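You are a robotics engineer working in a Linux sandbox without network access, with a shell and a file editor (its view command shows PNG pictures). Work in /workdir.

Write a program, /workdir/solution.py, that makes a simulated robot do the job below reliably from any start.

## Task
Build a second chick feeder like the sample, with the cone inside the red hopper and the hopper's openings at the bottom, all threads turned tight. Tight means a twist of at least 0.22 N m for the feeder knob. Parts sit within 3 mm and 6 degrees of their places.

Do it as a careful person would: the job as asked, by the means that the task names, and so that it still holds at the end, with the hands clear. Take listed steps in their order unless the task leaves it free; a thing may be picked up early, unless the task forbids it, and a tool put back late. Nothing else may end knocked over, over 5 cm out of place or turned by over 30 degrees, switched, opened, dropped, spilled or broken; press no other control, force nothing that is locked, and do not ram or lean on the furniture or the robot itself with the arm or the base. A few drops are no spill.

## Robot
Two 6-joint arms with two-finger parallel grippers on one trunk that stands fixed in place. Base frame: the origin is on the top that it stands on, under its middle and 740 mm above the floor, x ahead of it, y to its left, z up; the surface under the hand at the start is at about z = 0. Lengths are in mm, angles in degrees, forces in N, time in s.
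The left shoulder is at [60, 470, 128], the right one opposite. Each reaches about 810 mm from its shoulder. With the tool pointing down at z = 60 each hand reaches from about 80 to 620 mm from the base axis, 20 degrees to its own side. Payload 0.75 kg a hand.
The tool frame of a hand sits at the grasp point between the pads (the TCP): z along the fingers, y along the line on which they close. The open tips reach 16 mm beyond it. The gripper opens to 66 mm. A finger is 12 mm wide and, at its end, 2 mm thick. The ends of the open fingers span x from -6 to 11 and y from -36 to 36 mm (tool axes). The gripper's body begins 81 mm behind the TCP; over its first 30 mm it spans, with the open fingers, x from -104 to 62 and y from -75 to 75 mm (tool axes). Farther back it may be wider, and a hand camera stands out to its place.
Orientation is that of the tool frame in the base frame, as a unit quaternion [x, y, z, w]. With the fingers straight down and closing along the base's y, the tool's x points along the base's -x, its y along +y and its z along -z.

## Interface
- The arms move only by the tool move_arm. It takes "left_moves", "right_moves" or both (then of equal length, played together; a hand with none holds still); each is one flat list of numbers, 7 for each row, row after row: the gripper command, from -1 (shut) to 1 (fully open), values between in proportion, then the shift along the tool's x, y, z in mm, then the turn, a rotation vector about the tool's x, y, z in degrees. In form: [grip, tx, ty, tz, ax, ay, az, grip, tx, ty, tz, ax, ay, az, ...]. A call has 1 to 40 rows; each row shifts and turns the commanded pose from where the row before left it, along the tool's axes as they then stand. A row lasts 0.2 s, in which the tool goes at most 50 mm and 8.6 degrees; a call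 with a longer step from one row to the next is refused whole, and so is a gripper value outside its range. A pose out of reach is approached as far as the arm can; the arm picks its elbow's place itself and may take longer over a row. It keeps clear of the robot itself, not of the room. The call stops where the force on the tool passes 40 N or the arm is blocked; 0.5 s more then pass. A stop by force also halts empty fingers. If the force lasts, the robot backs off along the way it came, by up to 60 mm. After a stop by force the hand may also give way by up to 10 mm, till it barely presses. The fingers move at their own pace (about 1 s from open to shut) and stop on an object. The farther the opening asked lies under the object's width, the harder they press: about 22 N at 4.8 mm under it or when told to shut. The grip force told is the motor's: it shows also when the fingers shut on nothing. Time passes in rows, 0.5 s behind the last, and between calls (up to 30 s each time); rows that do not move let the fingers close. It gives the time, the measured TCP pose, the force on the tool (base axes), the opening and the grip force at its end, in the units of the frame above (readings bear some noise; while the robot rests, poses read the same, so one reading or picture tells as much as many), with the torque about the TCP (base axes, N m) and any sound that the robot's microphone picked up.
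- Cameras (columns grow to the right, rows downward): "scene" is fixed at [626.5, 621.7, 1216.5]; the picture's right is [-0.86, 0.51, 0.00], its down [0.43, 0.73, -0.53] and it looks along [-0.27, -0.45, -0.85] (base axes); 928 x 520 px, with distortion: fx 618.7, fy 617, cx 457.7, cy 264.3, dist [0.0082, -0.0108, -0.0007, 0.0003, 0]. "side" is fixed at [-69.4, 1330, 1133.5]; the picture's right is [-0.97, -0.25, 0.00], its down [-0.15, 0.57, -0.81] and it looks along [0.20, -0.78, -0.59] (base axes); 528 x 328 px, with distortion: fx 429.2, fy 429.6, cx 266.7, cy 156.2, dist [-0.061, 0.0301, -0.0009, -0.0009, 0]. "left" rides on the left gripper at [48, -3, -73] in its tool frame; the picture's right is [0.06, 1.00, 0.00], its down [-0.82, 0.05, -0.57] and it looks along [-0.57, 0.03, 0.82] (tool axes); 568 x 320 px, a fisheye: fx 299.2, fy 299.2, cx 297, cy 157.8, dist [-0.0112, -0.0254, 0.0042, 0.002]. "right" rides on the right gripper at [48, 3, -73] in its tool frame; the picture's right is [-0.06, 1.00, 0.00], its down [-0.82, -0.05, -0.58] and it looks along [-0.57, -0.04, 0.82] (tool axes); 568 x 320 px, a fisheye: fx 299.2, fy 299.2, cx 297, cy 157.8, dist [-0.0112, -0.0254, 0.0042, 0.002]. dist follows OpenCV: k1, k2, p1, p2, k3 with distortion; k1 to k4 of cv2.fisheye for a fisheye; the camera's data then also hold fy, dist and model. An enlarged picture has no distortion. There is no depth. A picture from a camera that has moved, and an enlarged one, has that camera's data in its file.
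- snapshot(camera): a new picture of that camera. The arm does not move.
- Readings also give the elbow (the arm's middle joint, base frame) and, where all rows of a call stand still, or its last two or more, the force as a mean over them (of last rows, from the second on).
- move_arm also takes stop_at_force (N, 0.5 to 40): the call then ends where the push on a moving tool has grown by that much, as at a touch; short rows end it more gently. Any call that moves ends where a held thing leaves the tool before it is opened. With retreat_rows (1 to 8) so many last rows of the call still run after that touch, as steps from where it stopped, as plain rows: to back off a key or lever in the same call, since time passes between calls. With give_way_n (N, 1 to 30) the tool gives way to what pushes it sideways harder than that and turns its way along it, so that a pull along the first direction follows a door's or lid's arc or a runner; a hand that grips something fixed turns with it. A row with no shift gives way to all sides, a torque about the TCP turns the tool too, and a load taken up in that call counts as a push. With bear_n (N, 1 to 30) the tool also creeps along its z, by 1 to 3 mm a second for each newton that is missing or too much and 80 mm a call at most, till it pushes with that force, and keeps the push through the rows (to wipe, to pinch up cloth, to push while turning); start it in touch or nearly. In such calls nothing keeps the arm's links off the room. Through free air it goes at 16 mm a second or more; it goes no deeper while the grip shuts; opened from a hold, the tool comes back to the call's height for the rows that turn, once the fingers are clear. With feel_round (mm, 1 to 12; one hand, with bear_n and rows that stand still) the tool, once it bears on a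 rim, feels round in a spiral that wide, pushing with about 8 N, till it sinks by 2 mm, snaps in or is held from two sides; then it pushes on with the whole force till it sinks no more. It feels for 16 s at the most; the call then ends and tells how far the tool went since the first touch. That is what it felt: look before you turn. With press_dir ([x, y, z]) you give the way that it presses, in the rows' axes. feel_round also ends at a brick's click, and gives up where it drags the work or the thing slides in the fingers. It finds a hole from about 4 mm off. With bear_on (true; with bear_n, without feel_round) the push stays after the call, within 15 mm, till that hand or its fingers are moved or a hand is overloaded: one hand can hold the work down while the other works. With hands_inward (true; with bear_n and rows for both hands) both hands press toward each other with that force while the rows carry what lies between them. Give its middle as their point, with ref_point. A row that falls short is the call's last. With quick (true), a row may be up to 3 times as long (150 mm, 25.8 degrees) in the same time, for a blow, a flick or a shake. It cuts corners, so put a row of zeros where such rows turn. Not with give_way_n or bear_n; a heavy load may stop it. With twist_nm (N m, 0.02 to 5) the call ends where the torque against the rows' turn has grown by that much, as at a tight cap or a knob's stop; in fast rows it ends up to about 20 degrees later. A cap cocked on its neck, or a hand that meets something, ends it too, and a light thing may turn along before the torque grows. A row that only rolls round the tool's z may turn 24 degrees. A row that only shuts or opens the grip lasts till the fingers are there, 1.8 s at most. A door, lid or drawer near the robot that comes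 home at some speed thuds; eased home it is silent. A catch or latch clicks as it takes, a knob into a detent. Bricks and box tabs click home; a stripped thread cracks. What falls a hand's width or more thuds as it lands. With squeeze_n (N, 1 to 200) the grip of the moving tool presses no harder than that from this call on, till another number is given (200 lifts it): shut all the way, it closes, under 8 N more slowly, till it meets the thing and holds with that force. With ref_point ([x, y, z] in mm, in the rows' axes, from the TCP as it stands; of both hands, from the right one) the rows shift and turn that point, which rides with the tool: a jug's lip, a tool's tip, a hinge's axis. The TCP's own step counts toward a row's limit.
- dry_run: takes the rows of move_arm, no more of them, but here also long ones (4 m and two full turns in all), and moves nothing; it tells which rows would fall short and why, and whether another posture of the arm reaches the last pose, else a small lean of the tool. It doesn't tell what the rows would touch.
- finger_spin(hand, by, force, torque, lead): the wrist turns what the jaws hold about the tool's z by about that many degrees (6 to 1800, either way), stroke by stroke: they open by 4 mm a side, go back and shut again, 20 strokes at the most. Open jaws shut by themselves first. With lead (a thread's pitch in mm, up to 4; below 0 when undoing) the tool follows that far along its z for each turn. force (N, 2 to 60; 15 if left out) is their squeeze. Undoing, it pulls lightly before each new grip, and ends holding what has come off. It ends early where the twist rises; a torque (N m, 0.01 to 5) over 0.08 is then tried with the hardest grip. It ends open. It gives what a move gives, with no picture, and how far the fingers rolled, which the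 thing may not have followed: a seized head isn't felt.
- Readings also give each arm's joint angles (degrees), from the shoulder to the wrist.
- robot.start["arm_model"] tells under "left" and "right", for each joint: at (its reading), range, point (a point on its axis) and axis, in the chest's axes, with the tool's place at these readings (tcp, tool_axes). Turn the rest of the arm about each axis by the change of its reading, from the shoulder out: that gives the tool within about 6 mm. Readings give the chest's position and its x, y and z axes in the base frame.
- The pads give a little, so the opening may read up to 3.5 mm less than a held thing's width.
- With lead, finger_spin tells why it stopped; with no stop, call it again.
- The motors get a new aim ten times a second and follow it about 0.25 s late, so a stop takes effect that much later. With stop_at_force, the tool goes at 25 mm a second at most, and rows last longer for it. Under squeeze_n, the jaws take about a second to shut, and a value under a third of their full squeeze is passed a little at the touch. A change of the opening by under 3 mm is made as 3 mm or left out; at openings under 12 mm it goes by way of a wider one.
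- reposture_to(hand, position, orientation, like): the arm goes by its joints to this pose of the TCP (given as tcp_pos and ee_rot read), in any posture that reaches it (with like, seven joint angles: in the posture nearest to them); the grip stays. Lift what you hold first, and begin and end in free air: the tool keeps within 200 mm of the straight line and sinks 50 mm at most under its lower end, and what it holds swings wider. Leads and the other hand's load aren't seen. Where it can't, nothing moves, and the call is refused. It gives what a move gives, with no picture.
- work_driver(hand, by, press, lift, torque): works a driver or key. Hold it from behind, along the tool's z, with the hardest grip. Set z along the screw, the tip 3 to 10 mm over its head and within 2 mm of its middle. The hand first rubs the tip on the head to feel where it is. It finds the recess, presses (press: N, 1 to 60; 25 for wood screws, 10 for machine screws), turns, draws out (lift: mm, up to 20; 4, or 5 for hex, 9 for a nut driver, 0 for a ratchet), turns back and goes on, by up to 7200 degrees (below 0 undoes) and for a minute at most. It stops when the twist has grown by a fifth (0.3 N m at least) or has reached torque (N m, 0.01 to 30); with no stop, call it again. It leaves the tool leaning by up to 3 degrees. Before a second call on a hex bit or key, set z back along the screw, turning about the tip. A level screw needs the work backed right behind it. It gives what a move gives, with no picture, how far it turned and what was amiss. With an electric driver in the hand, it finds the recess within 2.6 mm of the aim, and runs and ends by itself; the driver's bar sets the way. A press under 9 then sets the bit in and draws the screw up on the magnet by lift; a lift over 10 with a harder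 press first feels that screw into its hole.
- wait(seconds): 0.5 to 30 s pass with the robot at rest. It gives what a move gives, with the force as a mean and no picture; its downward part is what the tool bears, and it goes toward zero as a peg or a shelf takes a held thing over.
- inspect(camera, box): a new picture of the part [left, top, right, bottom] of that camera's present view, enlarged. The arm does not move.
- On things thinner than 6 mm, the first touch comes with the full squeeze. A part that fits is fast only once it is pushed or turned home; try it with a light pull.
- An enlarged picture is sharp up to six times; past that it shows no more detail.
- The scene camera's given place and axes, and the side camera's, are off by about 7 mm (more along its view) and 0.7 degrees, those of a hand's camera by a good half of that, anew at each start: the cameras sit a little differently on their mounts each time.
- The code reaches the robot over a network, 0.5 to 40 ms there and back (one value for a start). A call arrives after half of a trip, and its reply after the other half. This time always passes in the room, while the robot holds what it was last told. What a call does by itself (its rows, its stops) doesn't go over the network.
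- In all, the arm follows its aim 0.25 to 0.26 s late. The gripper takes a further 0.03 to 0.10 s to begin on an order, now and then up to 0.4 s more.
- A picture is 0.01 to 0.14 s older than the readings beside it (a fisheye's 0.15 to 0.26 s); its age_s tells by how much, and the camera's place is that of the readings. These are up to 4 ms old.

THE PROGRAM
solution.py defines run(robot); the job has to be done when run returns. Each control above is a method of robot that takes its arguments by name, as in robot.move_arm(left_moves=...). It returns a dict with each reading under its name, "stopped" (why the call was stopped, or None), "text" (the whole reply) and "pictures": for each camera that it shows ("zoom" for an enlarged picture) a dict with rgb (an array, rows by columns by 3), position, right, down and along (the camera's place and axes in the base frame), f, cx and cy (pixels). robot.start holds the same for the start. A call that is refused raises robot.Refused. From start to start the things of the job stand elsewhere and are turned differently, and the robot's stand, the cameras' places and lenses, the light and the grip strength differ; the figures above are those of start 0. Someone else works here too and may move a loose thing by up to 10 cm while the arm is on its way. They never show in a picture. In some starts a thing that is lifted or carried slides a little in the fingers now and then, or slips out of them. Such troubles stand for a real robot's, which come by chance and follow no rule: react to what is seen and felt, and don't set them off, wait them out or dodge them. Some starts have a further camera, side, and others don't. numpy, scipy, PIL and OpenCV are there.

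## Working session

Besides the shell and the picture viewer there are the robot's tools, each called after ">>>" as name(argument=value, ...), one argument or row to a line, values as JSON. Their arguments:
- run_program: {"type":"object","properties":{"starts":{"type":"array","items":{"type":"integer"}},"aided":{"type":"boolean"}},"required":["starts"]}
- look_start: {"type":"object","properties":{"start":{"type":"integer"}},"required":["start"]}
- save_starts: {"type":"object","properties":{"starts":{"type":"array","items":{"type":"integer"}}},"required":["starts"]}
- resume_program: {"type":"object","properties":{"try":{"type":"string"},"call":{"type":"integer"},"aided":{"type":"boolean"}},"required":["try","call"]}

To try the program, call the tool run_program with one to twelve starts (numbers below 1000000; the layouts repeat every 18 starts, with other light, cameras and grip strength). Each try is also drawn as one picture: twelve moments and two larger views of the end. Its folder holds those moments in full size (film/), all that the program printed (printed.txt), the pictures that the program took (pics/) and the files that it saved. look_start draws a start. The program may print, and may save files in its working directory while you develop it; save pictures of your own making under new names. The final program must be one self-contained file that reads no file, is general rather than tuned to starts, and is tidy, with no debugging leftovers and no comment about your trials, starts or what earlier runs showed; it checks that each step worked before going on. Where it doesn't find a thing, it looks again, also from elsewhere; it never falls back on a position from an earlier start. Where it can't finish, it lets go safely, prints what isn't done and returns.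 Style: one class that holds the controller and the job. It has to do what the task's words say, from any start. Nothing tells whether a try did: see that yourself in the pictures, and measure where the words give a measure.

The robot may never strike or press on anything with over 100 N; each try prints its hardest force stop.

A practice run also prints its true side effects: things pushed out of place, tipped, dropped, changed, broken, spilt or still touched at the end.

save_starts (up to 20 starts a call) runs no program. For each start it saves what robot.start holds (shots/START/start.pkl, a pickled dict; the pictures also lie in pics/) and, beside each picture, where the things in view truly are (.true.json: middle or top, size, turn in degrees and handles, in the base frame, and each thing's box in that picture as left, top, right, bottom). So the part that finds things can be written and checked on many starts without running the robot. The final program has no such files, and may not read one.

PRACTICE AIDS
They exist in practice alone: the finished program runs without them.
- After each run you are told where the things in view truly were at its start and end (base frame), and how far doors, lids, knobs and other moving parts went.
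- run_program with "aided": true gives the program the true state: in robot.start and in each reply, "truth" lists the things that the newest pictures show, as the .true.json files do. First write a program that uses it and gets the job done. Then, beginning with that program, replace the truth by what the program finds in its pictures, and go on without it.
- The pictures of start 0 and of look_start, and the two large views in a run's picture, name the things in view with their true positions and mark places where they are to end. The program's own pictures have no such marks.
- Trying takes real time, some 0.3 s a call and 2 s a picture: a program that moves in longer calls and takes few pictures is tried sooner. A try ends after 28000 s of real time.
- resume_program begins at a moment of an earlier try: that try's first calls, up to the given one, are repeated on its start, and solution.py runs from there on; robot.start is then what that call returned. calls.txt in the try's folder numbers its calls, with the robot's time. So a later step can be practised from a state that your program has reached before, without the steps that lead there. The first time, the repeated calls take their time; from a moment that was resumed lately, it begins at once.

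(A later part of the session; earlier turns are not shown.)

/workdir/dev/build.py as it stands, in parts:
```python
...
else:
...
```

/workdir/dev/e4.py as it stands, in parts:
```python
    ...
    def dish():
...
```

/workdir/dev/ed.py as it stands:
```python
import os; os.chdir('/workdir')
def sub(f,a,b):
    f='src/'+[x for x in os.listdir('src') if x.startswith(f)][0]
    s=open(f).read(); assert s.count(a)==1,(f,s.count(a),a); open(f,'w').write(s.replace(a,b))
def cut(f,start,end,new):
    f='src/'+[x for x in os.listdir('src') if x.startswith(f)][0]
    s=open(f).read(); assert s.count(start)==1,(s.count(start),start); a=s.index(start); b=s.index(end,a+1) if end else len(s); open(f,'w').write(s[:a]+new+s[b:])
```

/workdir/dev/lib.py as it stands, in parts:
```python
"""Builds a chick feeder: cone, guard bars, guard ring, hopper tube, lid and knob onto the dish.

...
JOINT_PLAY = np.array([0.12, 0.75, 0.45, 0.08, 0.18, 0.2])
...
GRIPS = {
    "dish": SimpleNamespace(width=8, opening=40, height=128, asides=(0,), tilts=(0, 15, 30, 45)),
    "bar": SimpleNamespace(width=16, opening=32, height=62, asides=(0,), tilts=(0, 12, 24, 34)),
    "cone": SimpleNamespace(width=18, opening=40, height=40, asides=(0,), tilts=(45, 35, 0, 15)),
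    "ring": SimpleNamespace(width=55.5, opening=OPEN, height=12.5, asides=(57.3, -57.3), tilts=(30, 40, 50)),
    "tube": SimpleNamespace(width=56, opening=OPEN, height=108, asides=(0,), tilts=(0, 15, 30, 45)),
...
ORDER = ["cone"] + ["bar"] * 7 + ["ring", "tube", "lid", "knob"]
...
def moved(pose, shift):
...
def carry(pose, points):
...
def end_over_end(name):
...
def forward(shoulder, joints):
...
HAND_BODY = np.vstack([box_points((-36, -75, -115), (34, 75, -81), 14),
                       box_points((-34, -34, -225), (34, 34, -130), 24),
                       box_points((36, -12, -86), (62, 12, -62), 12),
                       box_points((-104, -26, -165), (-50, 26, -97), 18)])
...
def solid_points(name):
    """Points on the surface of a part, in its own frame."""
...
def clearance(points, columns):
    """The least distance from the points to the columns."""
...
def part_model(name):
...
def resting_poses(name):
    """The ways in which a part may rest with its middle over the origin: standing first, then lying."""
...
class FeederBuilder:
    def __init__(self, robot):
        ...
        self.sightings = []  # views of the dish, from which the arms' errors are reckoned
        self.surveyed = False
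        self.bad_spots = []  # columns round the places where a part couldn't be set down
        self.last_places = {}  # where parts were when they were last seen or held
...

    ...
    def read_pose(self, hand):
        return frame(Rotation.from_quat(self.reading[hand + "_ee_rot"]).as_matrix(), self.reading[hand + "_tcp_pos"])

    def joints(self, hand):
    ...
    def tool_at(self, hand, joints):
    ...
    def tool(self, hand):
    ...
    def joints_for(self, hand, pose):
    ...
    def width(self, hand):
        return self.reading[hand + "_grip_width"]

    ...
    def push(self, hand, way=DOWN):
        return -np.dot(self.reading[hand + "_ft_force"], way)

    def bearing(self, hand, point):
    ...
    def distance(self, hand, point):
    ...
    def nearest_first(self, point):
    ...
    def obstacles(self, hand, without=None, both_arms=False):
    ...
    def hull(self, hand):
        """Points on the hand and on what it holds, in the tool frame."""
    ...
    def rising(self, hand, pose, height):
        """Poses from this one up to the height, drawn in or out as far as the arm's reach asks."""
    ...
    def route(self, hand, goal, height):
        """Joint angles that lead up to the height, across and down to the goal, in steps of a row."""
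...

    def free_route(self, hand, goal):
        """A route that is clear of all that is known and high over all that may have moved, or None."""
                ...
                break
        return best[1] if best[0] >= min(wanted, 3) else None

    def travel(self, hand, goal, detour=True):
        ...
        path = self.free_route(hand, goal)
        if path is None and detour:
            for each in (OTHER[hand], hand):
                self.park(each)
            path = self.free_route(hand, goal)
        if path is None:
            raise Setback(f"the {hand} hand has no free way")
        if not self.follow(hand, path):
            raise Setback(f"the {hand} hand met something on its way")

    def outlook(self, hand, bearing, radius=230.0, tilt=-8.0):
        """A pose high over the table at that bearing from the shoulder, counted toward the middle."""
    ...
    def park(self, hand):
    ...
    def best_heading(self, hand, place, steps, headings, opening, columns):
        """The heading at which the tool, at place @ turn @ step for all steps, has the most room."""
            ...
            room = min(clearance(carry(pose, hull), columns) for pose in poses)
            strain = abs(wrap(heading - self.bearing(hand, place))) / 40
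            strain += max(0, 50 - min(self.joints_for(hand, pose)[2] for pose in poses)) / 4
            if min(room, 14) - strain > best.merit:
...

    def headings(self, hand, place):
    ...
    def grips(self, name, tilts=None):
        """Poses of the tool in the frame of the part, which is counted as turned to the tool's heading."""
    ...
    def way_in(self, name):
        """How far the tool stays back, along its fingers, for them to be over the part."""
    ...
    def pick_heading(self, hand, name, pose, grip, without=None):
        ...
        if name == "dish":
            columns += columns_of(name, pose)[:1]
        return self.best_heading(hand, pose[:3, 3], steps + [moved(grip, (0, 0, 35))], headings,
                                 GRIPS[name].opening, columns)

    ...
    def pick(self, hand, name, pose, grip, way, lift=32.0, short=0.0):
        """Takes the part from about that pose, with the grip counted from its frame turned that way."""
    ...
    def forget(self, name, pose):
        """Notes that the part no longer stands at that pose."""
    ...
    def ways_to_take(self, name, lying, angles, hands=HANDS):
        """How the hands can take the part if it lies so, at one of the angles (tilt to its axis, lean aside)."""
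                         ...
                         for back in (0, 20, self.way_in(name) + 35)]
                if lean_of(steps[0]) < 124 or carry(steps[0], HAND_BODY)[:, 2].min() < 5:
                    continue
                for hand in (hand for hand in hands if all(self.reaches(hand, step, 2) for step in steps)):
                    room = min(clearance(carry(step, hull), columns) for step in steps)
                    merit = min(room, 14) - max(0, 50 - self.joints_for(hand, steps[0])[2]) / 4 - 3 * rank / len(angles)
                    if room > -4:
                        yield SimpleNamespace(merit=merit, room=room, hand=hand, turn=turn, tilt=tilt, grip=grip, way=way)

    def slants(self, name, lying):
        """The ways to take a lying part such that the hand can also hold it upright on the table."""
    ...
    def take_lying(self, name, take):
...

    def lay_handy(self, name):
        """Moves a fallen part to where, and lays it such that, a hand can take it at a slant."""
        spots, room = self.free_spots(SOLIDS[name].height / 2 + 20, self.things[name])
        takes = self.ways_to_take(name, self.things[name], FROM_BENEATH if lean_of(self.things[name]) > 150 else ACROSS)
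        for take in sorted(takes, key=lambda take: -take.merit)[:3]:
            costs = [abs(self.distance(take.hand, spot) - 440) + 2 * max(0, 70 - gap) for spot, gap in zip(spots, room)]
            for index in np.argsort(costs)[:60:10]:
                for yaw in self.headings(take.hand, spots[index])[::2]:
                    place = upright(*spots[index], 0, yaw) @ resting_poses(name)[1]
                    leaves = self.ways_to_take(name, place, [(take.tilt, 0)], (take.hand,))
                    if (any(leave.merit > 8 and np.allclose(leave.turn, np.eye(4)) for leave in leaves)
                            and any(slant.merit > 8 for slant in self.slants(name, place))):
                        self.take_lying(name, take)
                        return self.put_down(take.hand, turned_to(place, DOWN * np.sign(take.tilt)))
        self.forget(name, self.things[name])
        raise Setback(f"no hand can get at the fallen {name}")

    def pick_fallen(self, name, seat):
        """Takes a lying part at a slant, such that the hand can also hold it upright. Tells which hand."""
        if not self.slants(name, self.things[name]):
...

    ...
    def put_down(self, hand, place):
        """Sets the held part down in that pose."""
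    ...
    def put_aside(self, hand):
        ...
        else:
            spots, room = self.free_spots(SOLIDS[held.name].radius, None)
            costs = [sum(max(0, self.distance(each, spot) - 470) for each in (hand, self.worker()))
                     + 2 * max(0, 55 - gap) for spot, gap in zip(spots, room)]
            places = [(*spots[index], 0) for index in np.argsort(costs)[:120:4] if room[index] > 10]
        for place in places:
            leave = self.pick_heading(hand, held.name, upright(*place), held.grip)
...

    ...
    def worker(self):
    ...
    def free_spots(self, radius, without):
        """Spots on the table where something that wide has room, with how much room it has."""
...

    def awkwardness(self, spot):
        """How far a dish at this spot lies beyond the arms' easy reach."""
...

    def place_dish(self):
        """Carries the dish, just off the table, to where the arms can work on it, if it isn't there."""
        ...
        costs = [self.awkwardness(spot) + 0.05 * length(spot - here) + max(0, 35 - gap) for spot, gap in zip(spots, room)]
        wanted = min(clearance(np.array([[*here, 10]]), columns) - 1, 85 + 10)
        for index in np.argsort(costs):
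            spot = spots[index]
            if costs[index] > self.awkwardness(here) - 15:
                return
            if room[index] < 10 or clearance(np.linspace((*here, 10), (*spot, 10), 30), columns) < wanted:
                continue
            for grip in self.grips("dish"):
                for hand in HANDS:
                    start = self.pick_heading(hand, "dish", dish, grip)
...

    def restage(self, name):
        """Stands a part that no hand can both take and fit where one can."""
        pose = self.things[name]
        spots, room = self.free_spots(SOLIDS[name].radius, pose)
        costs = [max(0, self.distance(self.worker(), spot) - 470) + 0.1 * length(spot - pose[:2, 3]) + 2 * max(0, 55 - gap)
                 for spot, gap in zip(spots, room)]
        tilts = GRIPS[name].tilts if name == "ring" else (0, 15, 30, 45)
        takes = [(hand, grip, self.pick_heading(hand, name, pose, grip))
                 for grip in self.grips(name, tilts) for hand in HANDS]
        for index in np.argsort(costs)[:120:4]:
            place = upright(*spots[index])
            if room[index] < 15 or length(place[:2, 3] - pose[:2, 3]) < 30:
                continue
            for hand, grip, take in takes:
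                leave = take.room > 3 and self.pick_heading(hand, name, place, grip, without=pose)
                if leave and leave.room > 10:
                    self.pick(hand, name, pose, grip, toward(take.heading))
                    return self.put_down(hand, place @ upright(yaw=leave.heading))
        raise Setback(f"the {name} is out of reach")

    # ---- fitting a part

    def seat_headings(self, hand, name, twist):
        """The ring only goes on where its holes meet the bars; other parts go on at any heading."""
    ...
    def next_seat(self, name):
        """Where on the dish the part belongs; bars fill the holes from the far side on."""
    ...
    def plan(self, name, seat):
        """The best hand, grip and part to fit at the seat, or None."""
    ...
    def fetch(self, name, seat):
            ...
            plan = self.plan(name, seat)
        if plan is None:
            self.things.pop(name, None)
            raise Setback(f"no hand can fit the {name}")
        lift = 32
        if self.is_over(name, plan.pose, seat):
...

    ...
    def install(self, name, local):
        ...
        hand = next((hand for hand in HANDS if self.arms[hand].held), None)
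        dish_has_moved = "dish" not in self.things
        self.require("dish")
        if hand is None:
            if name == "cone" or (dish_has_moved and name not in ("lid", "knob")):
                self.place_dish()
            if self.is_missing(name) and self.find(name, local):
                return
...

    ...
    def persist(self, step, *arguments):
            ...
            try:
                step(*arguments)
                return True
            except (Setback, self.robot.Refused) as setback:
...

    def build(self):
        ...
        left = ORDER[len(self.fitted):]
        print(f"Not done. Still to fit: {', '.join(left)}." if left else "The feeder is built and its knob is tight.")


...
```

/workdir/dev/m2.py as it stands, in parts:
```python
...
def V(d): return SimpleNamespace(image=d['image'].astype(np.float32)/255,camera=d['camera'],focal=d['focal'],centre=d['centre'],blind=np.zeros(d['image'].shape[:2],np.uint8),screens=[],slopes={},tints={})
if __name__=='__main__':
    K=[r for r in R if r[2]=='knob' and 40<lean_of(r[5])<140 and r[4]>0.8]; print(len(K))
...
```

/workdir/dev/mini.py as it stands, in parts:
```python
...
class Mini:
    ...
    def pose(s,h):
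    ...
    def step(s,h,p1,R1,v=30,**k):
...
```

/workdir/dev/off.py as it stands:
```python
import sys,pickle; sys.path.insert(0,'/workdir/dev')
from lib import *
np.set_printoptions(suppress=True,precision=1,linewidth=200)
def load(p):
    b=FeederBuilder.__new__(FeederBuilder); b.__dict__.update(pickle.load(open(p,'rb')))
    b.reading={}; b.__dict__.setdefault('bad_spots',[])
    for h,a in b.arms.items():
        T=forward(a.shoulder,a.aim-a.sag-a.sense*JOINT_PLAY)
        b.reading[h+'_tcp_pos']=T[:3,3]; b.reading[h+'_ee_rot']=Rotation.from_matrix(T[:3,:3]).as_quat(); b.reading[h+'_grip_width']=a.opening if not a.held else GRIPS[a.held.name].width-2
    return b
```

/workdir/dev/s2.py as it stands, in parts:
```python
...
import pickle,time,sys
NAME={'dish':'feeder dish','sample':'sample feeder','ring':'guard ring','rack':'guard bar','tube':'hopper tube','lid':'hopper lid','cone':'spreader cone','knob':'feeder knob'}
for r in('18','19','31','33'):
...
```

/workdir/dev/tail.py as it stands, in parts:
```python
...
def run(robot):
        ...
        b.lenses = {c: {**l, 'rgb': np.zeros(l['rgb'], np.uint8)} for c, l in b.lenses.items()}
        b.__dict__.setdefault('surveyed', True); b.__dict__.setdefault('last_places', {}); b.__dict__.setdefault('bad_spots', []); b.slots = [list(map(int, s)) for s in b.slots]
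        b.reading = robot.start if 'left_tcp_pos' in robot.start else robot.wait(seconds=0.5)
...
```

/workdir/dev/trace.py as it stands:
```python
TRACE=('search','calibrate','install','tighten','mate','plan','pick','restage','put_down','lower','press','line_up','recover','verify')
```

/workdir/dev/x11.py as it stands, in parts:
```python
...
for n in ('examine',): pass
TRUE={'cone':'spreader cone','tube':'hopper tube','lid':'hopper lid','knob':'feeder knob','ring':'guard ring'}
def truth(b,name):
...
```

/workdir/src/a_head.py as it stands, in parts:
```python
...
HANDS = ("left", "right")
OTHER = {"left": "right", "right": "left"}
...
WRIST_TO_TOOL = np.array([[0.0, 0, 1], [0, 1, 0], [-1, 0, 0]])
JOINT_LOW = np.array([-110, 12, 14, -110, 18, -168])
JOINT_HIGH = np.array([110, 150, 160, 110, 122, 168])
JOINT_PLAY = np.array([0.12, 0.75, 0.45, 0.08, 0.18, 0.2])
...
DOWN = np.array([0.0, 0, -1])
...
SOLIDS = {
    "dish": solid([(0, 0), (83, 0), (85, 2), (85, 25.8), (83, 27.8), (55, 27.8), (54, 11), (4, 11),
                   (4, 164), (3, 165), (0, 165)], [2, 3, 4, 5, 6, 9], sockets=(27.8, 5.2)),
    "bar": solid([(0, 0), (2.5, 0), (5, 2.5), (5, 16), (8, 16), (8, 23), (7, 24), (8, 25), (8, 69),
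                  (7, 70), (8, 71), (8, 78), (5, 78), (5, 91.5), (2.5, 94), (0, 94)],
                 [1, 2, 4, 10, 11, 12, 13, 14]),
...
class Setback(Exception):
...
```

```bash
cd /workdir/dev; cat > c4.py <<'EOF'
from off import *
b=load('/workdir/runs/040_start59/state_554.pkl')
name='knob'; pose=b.things[name]
print({k:v[:2,3].round() for k,v in b.things.items()}, b.worker())
spots, room = b.free_spots(SOLIDS[name].radius, pose)
costs = [max(0, b.distance(b.worker(), spot) - 470) + 0.1 * length(spot - pose[:2, 3]) + 2 * max(0, 55 - gap) for spot, gap in zip(spots, room)]
takes = [(hand, grip, b.pick_heading(hand, name, pose, grip)) for grip in b.grips(name, (0,15,30,45)) for hand in HANDS]
for h,g,t in takes: print(h,round(180-lean_of(g)),t)
for index in np.argsort(costs)[:120:4]:
    place=upright(*spots[index])
    print(spots[index].round(),round(costs[index]),round(room[index]),[round(b.pick_heading(h,name,place,g,without=pose).room,1) for h,g,t in takes if t.room>3])
EOF
python3 c4.py
```

```text
{'dish': array([253.,  52.]), 'rack': array([290., 303.]), 'knob': array([ 529., -129.]), 'sample': array([624., 197.])} left
left 0 namespace(merit=-inf, room=-inf, heading=0.0)
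right 0 namespace(merit=-inf, room=-inf, heading=0.0)
left 15 namespace(merit=-inf, room=-inf, heading=0.0)
right 15 namespace(merit=np.float64(14.0), room=np.float64(155.58879550673652), heading=np.float64(36.021946464142296))
left 30 namespace(merit=-inf, room=-inf, heading=0.0)
right 30 namespace(merit=np.float64(14.0), room=np.float64(149.98211978238166), heading=np.float64(36.021946464142296))
left 45 namespace(merit=-inf, room=-inf, heading=0.0)
right 45 namespace(merit=np.float64(13.25), room=np.float64(83.65265805594731), heading=np.float64(6.021946464142296))
[392. 144.] 31 64 [-inf, -inf, np.float64(-6.8)]
[411. 163.] 32 68 [-inf, -inf, np.float64(-4.8)]
[401. 144.] 32 72 [-inf, -inf, np.float64(-5.3)]
[411. 153.] 33 74 [-inf, -inf, np.float64(-0.8)]
[430. 193.] 34 73 [-inf, -inf, -inf]
[430. 203.] 35 70 [-inf, -inf, -inf]
[411. 193.] 36 54 [-inf, -inf, -inf]
[430. 223.] 37 66 [-inf, -inf, -inf]
[392. 163.] 38 52 [-inf, -inf, np.float64(-5.6)]
[430. 242.] 38 64 [-inf, -inf, -inf]
[440. 252.] 39 75 [-inf, -inf, -inf]
[421. 252.] 40 55 [-inf, -inf, -inf]
[430. 262.] 40 66 [-inf, -inf, -inf]
[421. 272.] 42 58 [-inf, -inf, -inf]
[421. 282.] 42 57 [-inf, -inf, -inf]
[421. 292.] 43 56 [-inf, -inf, -inf]
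[401. 183.] 44 50 [-inf, -inf, np.float64(-5.6)]
[440. 312.] 45 75 [-inf, -inf, -inf]
[421. 144.] 46 87 [-inf, -inf, np.float64(7.0)]
[440. 332.] 47 77 [-inf, -inf, -inf]
[440. 341.] 48 77 [-inf, -inf, -inf]
[159. 183.] 48 59 [-inf, np.float64(-5.2), np.float64(-6.2)]
[440. 163.] 49 82 [-inf, -inf, np.float64(-2.4)]
[120. 144.] 49 59 [np.float64(9.0), np.float64(-3.0), np.float64(-5.1)]
[411. 213.] 49 48 [-inf, -inf, -inf]
[440. 361.] 50 75 [-inf, -inf, -inf]
[168. 183.] 50 54 [-inf, np.float64(-5.8), np.float64(-5.4)]
[120. 163.] 50 71 [np.float64(3.4), np.float64(2.8), np.float64(-5.3)]
[401. 114.] 51 59 [-inf, np.float64(-5.2), np.float64(2.1)]
[120. 173.] 51 78 [-inf, np.float64(6.8), np.float64(-5.3)]
```

```bash
cd /workdir/dev; cat > e11.py <<'EOF'
from ed import *
sub('e_','''            spots, room = self.free_spots(SOLIDS[held.name].radius, None)
            costs = [sum(max(0, self.distance(each, spot) - 470) for each in (hand, self.worker()))
                     + 2 * max(0, 55 - gap) for spot, gap in zip(spots, room)]
            places = [(*spots[index], 0) for index in np.argsort(costs)[:120:4] if room[index] > 10]
''','''            places = self.handy_places(hand, held.name)
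''')
sub('z_','''    def awkwardness(''','''    def handy_places(self, hand, name):
        """Free places for a part, best first: roomy, and within reach of this hand and of the one at the dish."""
        origin = self.things.get(name, self.tool(hand))
        spots, room = self.free_spots(SOLIDS[name].radius, origin)
        costs = [max(0, self.distance(self.worker(), spot) - 470) + max(0, self.distance(hand, spot) - 560)
                 + 0.1 * length(spot - origin[:2, 3]) + 2 * max(0, 55 - gap) for spot, gap in zip(spots, room)]
        return [np.r_[spots[index], 0] for index in np.argsort(costs)[:900:4] if room[index] > 12]

    def awkwardness(''')
cut('z_','    def restage','    # ---- fitting a part','''    def restage(self, name):
        """Stands a part that no hand can both take and fit where the hand at the dish can."""
        pose = self.things[name]
        grips = self.grips(name, None if name == "ring" else (0, 15, 30, 45))
        for hand in self.nearest_first(pose[:3, 3]):
            takes = [(grip, self.pick_heading(hand, name, pose, grip)) for grip in grips]
            for place in self.handy_places(hand, name):
                for grip, take in takes if length(place - pose[:3, 3]) > 30 else ():
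                    leave = take.room > 3 and self.pick_heading(hand, name, upright(*place), grip, pose)
                    if leave and leave.room > 10 and any(
                            self.pick_heading(self.worker(), name, upright(*place), other, pose).room > 6
                            for other in self.grips(name)):
                        self.pick(hand, name, pose, grip, toward(take.heading))
                        return self.put_down(hand, upright(*place, leave.heading))
        raise Setback(f"the {name} is out of reach")

''')
EOF
python3 e11.py; python3 build.py x3.py; cat > c5.py <<'EOF'
from off import *
import glob,re,time
for log in sorted(glob.glob('/workdir/runs/040_*/log.txt')+glob.glob('/workdir/runs/037_*/log.txt')):
    L=open(log).read().split('\n'); seen=set()
    for i,l in enumerate(L):
        m=re.match(r'\[(\d+) t\d+\] restage (\w+)',l)
        if not m or m.groups() in seen: continue
        seen.add(m.groups())
        try: b=load(log.replace('log.txt',f'state_{m[1]}.pkl'))
        except FileNotFoundError: continue
        name=m[2]
        if name not in b.things: continue
        out=[]
        b.pick=lambda h,n,p,g,w: out.append((h,round(180-lean_of(g)))); b.put_down=lambda h,p: out.append(p)
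        t=time.time(); old=b.things[name][:2,3].round()
        try: b.restage(name)
        except Setback as e: print(log[14:25],name,old,'FAIL'); continue
        b.things[name]=out[1]; pl=b.plan(name,b.things['dish']@b.next_seat(name))
        print(log[14:25],name,old,'dish',b.things['dish'][:2,3].round(),out[0],out[1][:2,3].round(),'plan',pl and (pl.hand,round(pl.merit,1)),f'{time.time()-t:.1f}s')
EOF
python3 c5.py
```

```text
037_start38 knob [ 438. -133.] dish [323.  42.] ('right', 0) [159.  15.] plan ('left', np.float64(16.7)) 0.9s
037_start47 knob [ 324. -307.] dish [278.  39.] ('right', 0) [120.  25.] plan ('left', np.float64(18.4)) 0.8s
037_start51 knob [ 529. -142.] dish [347.  77.] ('right', 0) [198.  25.] plan ('left', np.float64(18.7)) 0.8s
037_start52 knob [526. -68.] dish [164.  -5.] ('right', 15) [ 421. -173.] plan ('right', np.float64(21.3)) 0.5s
037_start53 knob [477.  15.] dish [295.  31.] ('left', 15) [401. 153.] plan ('left', np.float64(16.7)) 0.5s
037_start66 knob [507. -50.] dish [245.  18.] ('right', 15) [120. 134.] plan ('left', np.float64(19.9)) 0.8s
040_start59 knob [ 529. -129.] dish [253.  52.] ('right', 30) [120.   5.] plan ('left', np.float64(12.5)) 0.7s
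040_start60 knob [522.  24.] dish [226.  49.] ('left', 30) [392. 144.] plan ('left', np.float64(21.5)) 0.5s
040_start61 knob [527.  54.] dish [324.  54.] ('left', 15) [430. 183.] plan ('left', np.float64(17.9)) 0.6s
040_start63 knob [507. -68.] dish [222.  -6.] ('right', 15) [ 411. -163.] plan ('right', np.float64(19.7)) 0.6s
040_start65 knob [ 324. -310.] dish [280.  40.] ('right', 0) [120.  25.] plan ('left', np.float64(17.9)) 0.9s
040_start68 knob [452. -43.] dish [215.   9.] ('right', 45) [353. 104.] plan ('left', np.float64(18.9)) 0.9s
040_start69 knob [ 531. -146.] dish [349.  78.] ('right', 0) [198.  25.] plan ('left', np.float64(18.6)) 0.8s
040_start70 knob [527. -71.] dish [164.  -4.] ('right', 15) [ 421. -173.] plan ('right', np.float64(21.2)) 0.5s
040_start71 knob [479.  13.] dish [299.  33.] ('left', 15) [401. 153.] plan ('left', np.float64(16.7)) 0.5s
```

```bash
cd /workdir; ls shots | tr '\n' ' '; ls shots/3/pics; python3 -c "
import json;print(json.dumps(json.load(open('/workdir/shots/3/pics/000_scene.true.json')))[:900])"; grep -h "isn't where" runs/040*/printed.txt runs/037*/printed.txt | sort | uniq -c
```

```text
0 1 10 11 12 13 14 15 16 17 2 3 37 38 4 41 47 5 50 51 52 53 6 66 67 7 8 9 000_left.json
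000_left.png
000_left.true.json
000_right.json
000_right.png
000_right.true.json
000_scene.json
000_scene.png
000_scene.true.json
000_side.json
000_side.png
000_side.true.json
{"time_s": 0.0, "things": [{"name": "feeder dish", "centre": [277.0, -94.0, 83.0], "size": [170.0, 170.0, 165.0], "yaw": 60.0, "tilt": 0, "foot_top_z": [0.0, 165.0], "box": [414, 183, 508, 291]}, {"name": "guard bar", "centre": [263.0, 275.0, 51.0], "size": [16.0, 16.0, 94.0], "yaw": -90.0, "tilt": 0, "foot_top_z": [4.0, 98.0], "box": [288, 346, 307, 387]}, {"name": "guard bar", "centre": [263.0, 225.0, 51.0], "size": [16.0, 16.0, 94.0], "yaw": -90.0, "tilt": 0, "foot_top_z": [4.0, 98.0], "box": [317, 325, 333, 366]}, {"name": "guard bar", "centre": [263.0, 175.0, 51.0], "size": [16.0, 16.0, 94.0], "yaw": -90.0, "tilt": 0, "foot_top_z": [4.0, 98.0], "box": [344, 305, 359, 346]}, {"name": "guard bar", "centre": [263.0, 125.0, 51.0], "size": [16.0, 16.0, 94.0], "yaw": -90.0, "tilt": 0, "foot_top_z": [4.0, 98.0], "box": [369, 287, 383, 327]}, {"name": "guard bar", "centre": [207.0, 250.0, 5
      2 Setback: the cone isn't where it was.
      2 Setback: the knob isn't where it was.
      1 Setback: the ring isn't where it was.
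```

```bash
cd /workdir/dev; cat > mc.py <<'EOF'
"""mc.py first count mode : kinematic mock of the whole job"""
import sys,pickle,json,time,io,contextlib,traceback,os
os.environ['OMP_NUM_THREADS']='1'; os.environ['OPENBLAS_NUM_THREADS']='1'
sys.path.insert(0,'/workdir/dev')
from lib import *
np.set_printoptions(suppress=True,precision=1,linewidth=200)
N={'feeder dish':'dish','spreader cone':'cone','guard ring':'ring','hopper tube':'tube','hopper lid':'lid','feeder knob':'knob','sample feeder':'sample'}
def layout(k):
    seen={}; bars=set()
    for cam in ('scene','side','left','right'):
        p=f'/workdir/shots/{k}/pics/000_{cam}.true.json'
        if not os.path.exists(p): continue
        for t in json.load(open(p))['things']:
            if t['name'] in N: seen[N[t['name']]]=t['centre'][:2]
            if t['name']=='guard bar': bars.add(tuple(t['centre'][:2]))
    b=np.array(list(bars)); seen['rack']=[b[:,0].max()-28,(b[:,1].max()+b[:,1].min())/2]
    seen.setdefault('sample',[seen['rack'][0]+335,seen['rack'][1]-110])
    return seen
class R:
    class Refused(Exception): pass
class Mock(FeederBuilder):
    def __init__(s,k,rng,mode):
        r=R(); r.start=pickle.load(open(f'/workdir/shots/{k}/start.pkl','rb')); super().__init__(r)
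        s.reading=dict(r.start); s.rng=rng; s.notes=[]; s.target='cone'
        for h in HANDS: s.reading[h+'_ft_force']=[0,0,0]; s.put(h,s.joints_for(h,s.outlook(h,5,270,0))); s.arms[h].aim=s.joints(h)
        s.world={n:upright(*(np.array(p)+rng.normal(0,4,2)),0,rng.uniform(0,360)*(n!='rack')) for n,p in layout(k).items()}
        s.things={n:p.copy() for n,p in s.world.items()}; s.surveyed=True
        s.mover=rng.choice(['dish','dish','cone','ring','tube','lid','knob']) if 'm' in mode else None
        s.when=rng.integers(0,12) if s.mover=='dish' else ORDER.index(s.mover) if s.mover else -1
        s.drops=set(rng.choice([0,1,4,7,8,9,10,11],2,replace=False)) if 'd' in mode else set()
    def put(s,h,j):
        T=forward(s.arms[h].shoulder,j); s.reading[h+'_tcp_pos']=T[:3,3]; s.reading[h+'_ee_rot']=Rotation.from_matrix(T[:3,:3]).as_quat()
    def send(s,h,aims,**o):
        a=s.arms[h]; a.aim=aims[-1]; s.put(h,aims[-1]-a.sense*JOINT_PLAY-a.sag)
        s.reading[h+'_grip_width']=a.opening or GRIPS[s.target].width-1
        return True
    def free(s,name,pose,gap=1):
        cols=s.obstacles('left',s.things.get(name)); sg=s.world['sample'][:2,3]+(-10,-230)
        cols+=[(sg[0],sg[1]+y,25,0,60) for y in (-45,0,45)]
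        pts=carry(pose,solid_points(name)); return clearance(pts,cols)>gap and -20<pts[:,0].min() and pts[:,0].max()<690
    def travel(s,h,goal,detour=True):
        if s.mover and len(s.fitted)==s.when and s.mover in s.world:
            for _ in range(50):
                p=moved(s.world[s.mover],toward(s.rng.uniform(0,360))*s.rng.uniform(40,100))
                if s.free(s.mover,p,8) and min(s.distance(x,p[:3,3]) for x in HANDS)<660: s.notes.append(f'moved {s.mover}@{s.when} {s.world[s.mover][:2,3]}->{p[:2,3]}'); s.world[s.mover]=p; break
            s.mover=None
        start=s.tool(h); super().travel(h,goal,detour); held=s.arms[h].held
        if held and len(s.fitted) in s.drops and not held.seated:
            s.drops.discard(len(s.fitted)); name=held.name; rests=resting_poses(name)
            for _ in range(300):
                rest=rests[s.rng.integers(len(rests))] if name!='bar' else rests[s.rng.integers(1,len(rests))]
                if name in('lid','knob') and s.rng.random()<0.3: rest=end_over_end(name)
                xy=start[:2,3]+s.rng.random()*(goal[:2,3]-start[:2,3])+s.rng.normal(0,50,2)
                p=upright(*xy,0,s.rng.uniform(0,360))@rest
                if s.free(name,p): break
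            s.world[name]=p; s.notes.append(f'dropped {name}@{len(s.fitted)} {carry(p,part_model(name).middle)} lean {lean_of(p):.0f} axis {p[:2,2]}')
            s.reading[h+'_grip_width']=0; raise Setback('slipped')
    def locate(s,h,name,pose):
        if name in s.things and name in s.world and length(carry(s.world[name],part_model(name).middle)-carry(pose,part_model(name).middle))>25:
            s.forget(name,pose); raise Setback(f'the {name} moved')
        return pose
    def pick(s,h,name,*a,**k):
        s.target=name; super().pick(h,name,*a,**k)
        if name!='dish': s.world.pop(name,None)
    def put_down(s,h,place):
        n=s.arms[h].held.name; super().put_down(h,place); s.world[n]=s.things[n]; s.notes.append(f'put {n} {place[:2,3]}')
    def find(s,name,local):
        if name not in s.world: raise Setback('lost')
        s.things[name]=s.world[name].copy(); return False
    def require(s,name): s.things.setdefault(name,s.world[name].copy())
    def calibrate(s,*a,**k): pass
    def check_hold(s,h): pass
    def watch(s,h): return length(s.world['dish'][:2,3]-s.things['dish'][:2,3])<25
    def is_seated(s,*a): return True
    def tighten(s,h):
        for r in (-150,150):
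            j=s.joints(h).copy(); j[5]=r; room=clearance(carry(s.tool_at(h,j),HAND_BODY),s.obstacles(h))
            if room<3: s.notes.append(f'TIGHT ROOM {room:.0f}'); print('TIGHT ROOM')
if __name__=='__main__':
    first,count,mode=int(sys.argv[1]),int(sys.argv[2]),sys.argv[3]
    for seed in range(first,first+count):
        t=time.time(); b=Mock(seed%18,np.random.default_rng(seed),mode); out=io.StringIO()
        with contextlib.redirect_stdout(out):
            try: b.build()
            except Exception: print(traceback.format_exc()[-300:])
        L=[l for l in out.getvalue().strip().split('\n') if not l.endswith(('moved.','slipped.'))]
        ok=L[-1].startswith('The feeder')
        print(seed,'ok' if ok and len(L)==1 else 'meh' if ok else 'FAIL',f'{time.time()-t:.0f}s',*([] if ok and len(L)==1 else [list(dict.fromkeys(L)),b.notes,'dish',b.world['dish'][:2,3]]),flush=True)
EOF
timeout 500 python3 mc.py 0 4 m & timeout 500 python3 mc.py 4 4 d; wait
```

```text
0 FAIL 14s ['Setback: no hand can fit the knob.', 'Not done. Still to fit: knob.'] ['put dish [323.6  34.6]', 'moved dish@7 [323.6  34.6]->[404.2  24.9]', 'put knob [207.3  24.7]', 'put knob [178.2  34.6]', 'put knob [149.1  44.5]', 'put knob [178.2  34.6]'] dish [404.2  24.9]
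4 meh 17s ["Setback: the right hand can't reach the seat of the bar.", 'The feeder is built and its knob is tight.'] ['dropped bar@7 [150.8 167.1   8. ] lean 90 axis [-0.5  0.9]', 'put bar [260.3 226.5]', 'dropped knob@11 [341.4 -58.8  18.2] lean 125 axis [0.2 0.8]', 'put knob [453.7 286.7]', 'put knob [362.4 -34.6]'] dish [210.4 -11.7]
1 ok 11s
5 ok 12s
2 ok 12s
6 ok 13s
3 ok 11s
7 ok 14s
```

```bash
cd /workdir/dev; (python3 mc.py 0 144 m > mc_m.txt 2>&1 & python3 mc.py 1000 108 d > mc_d.txt 2>&1; wait); grep -c ok mc_m.txt mc_d.txt
```

```text
Still running in the background as job /tmp/bash_jobs.1000/144e0ab67dc2 (pid 10515).
```

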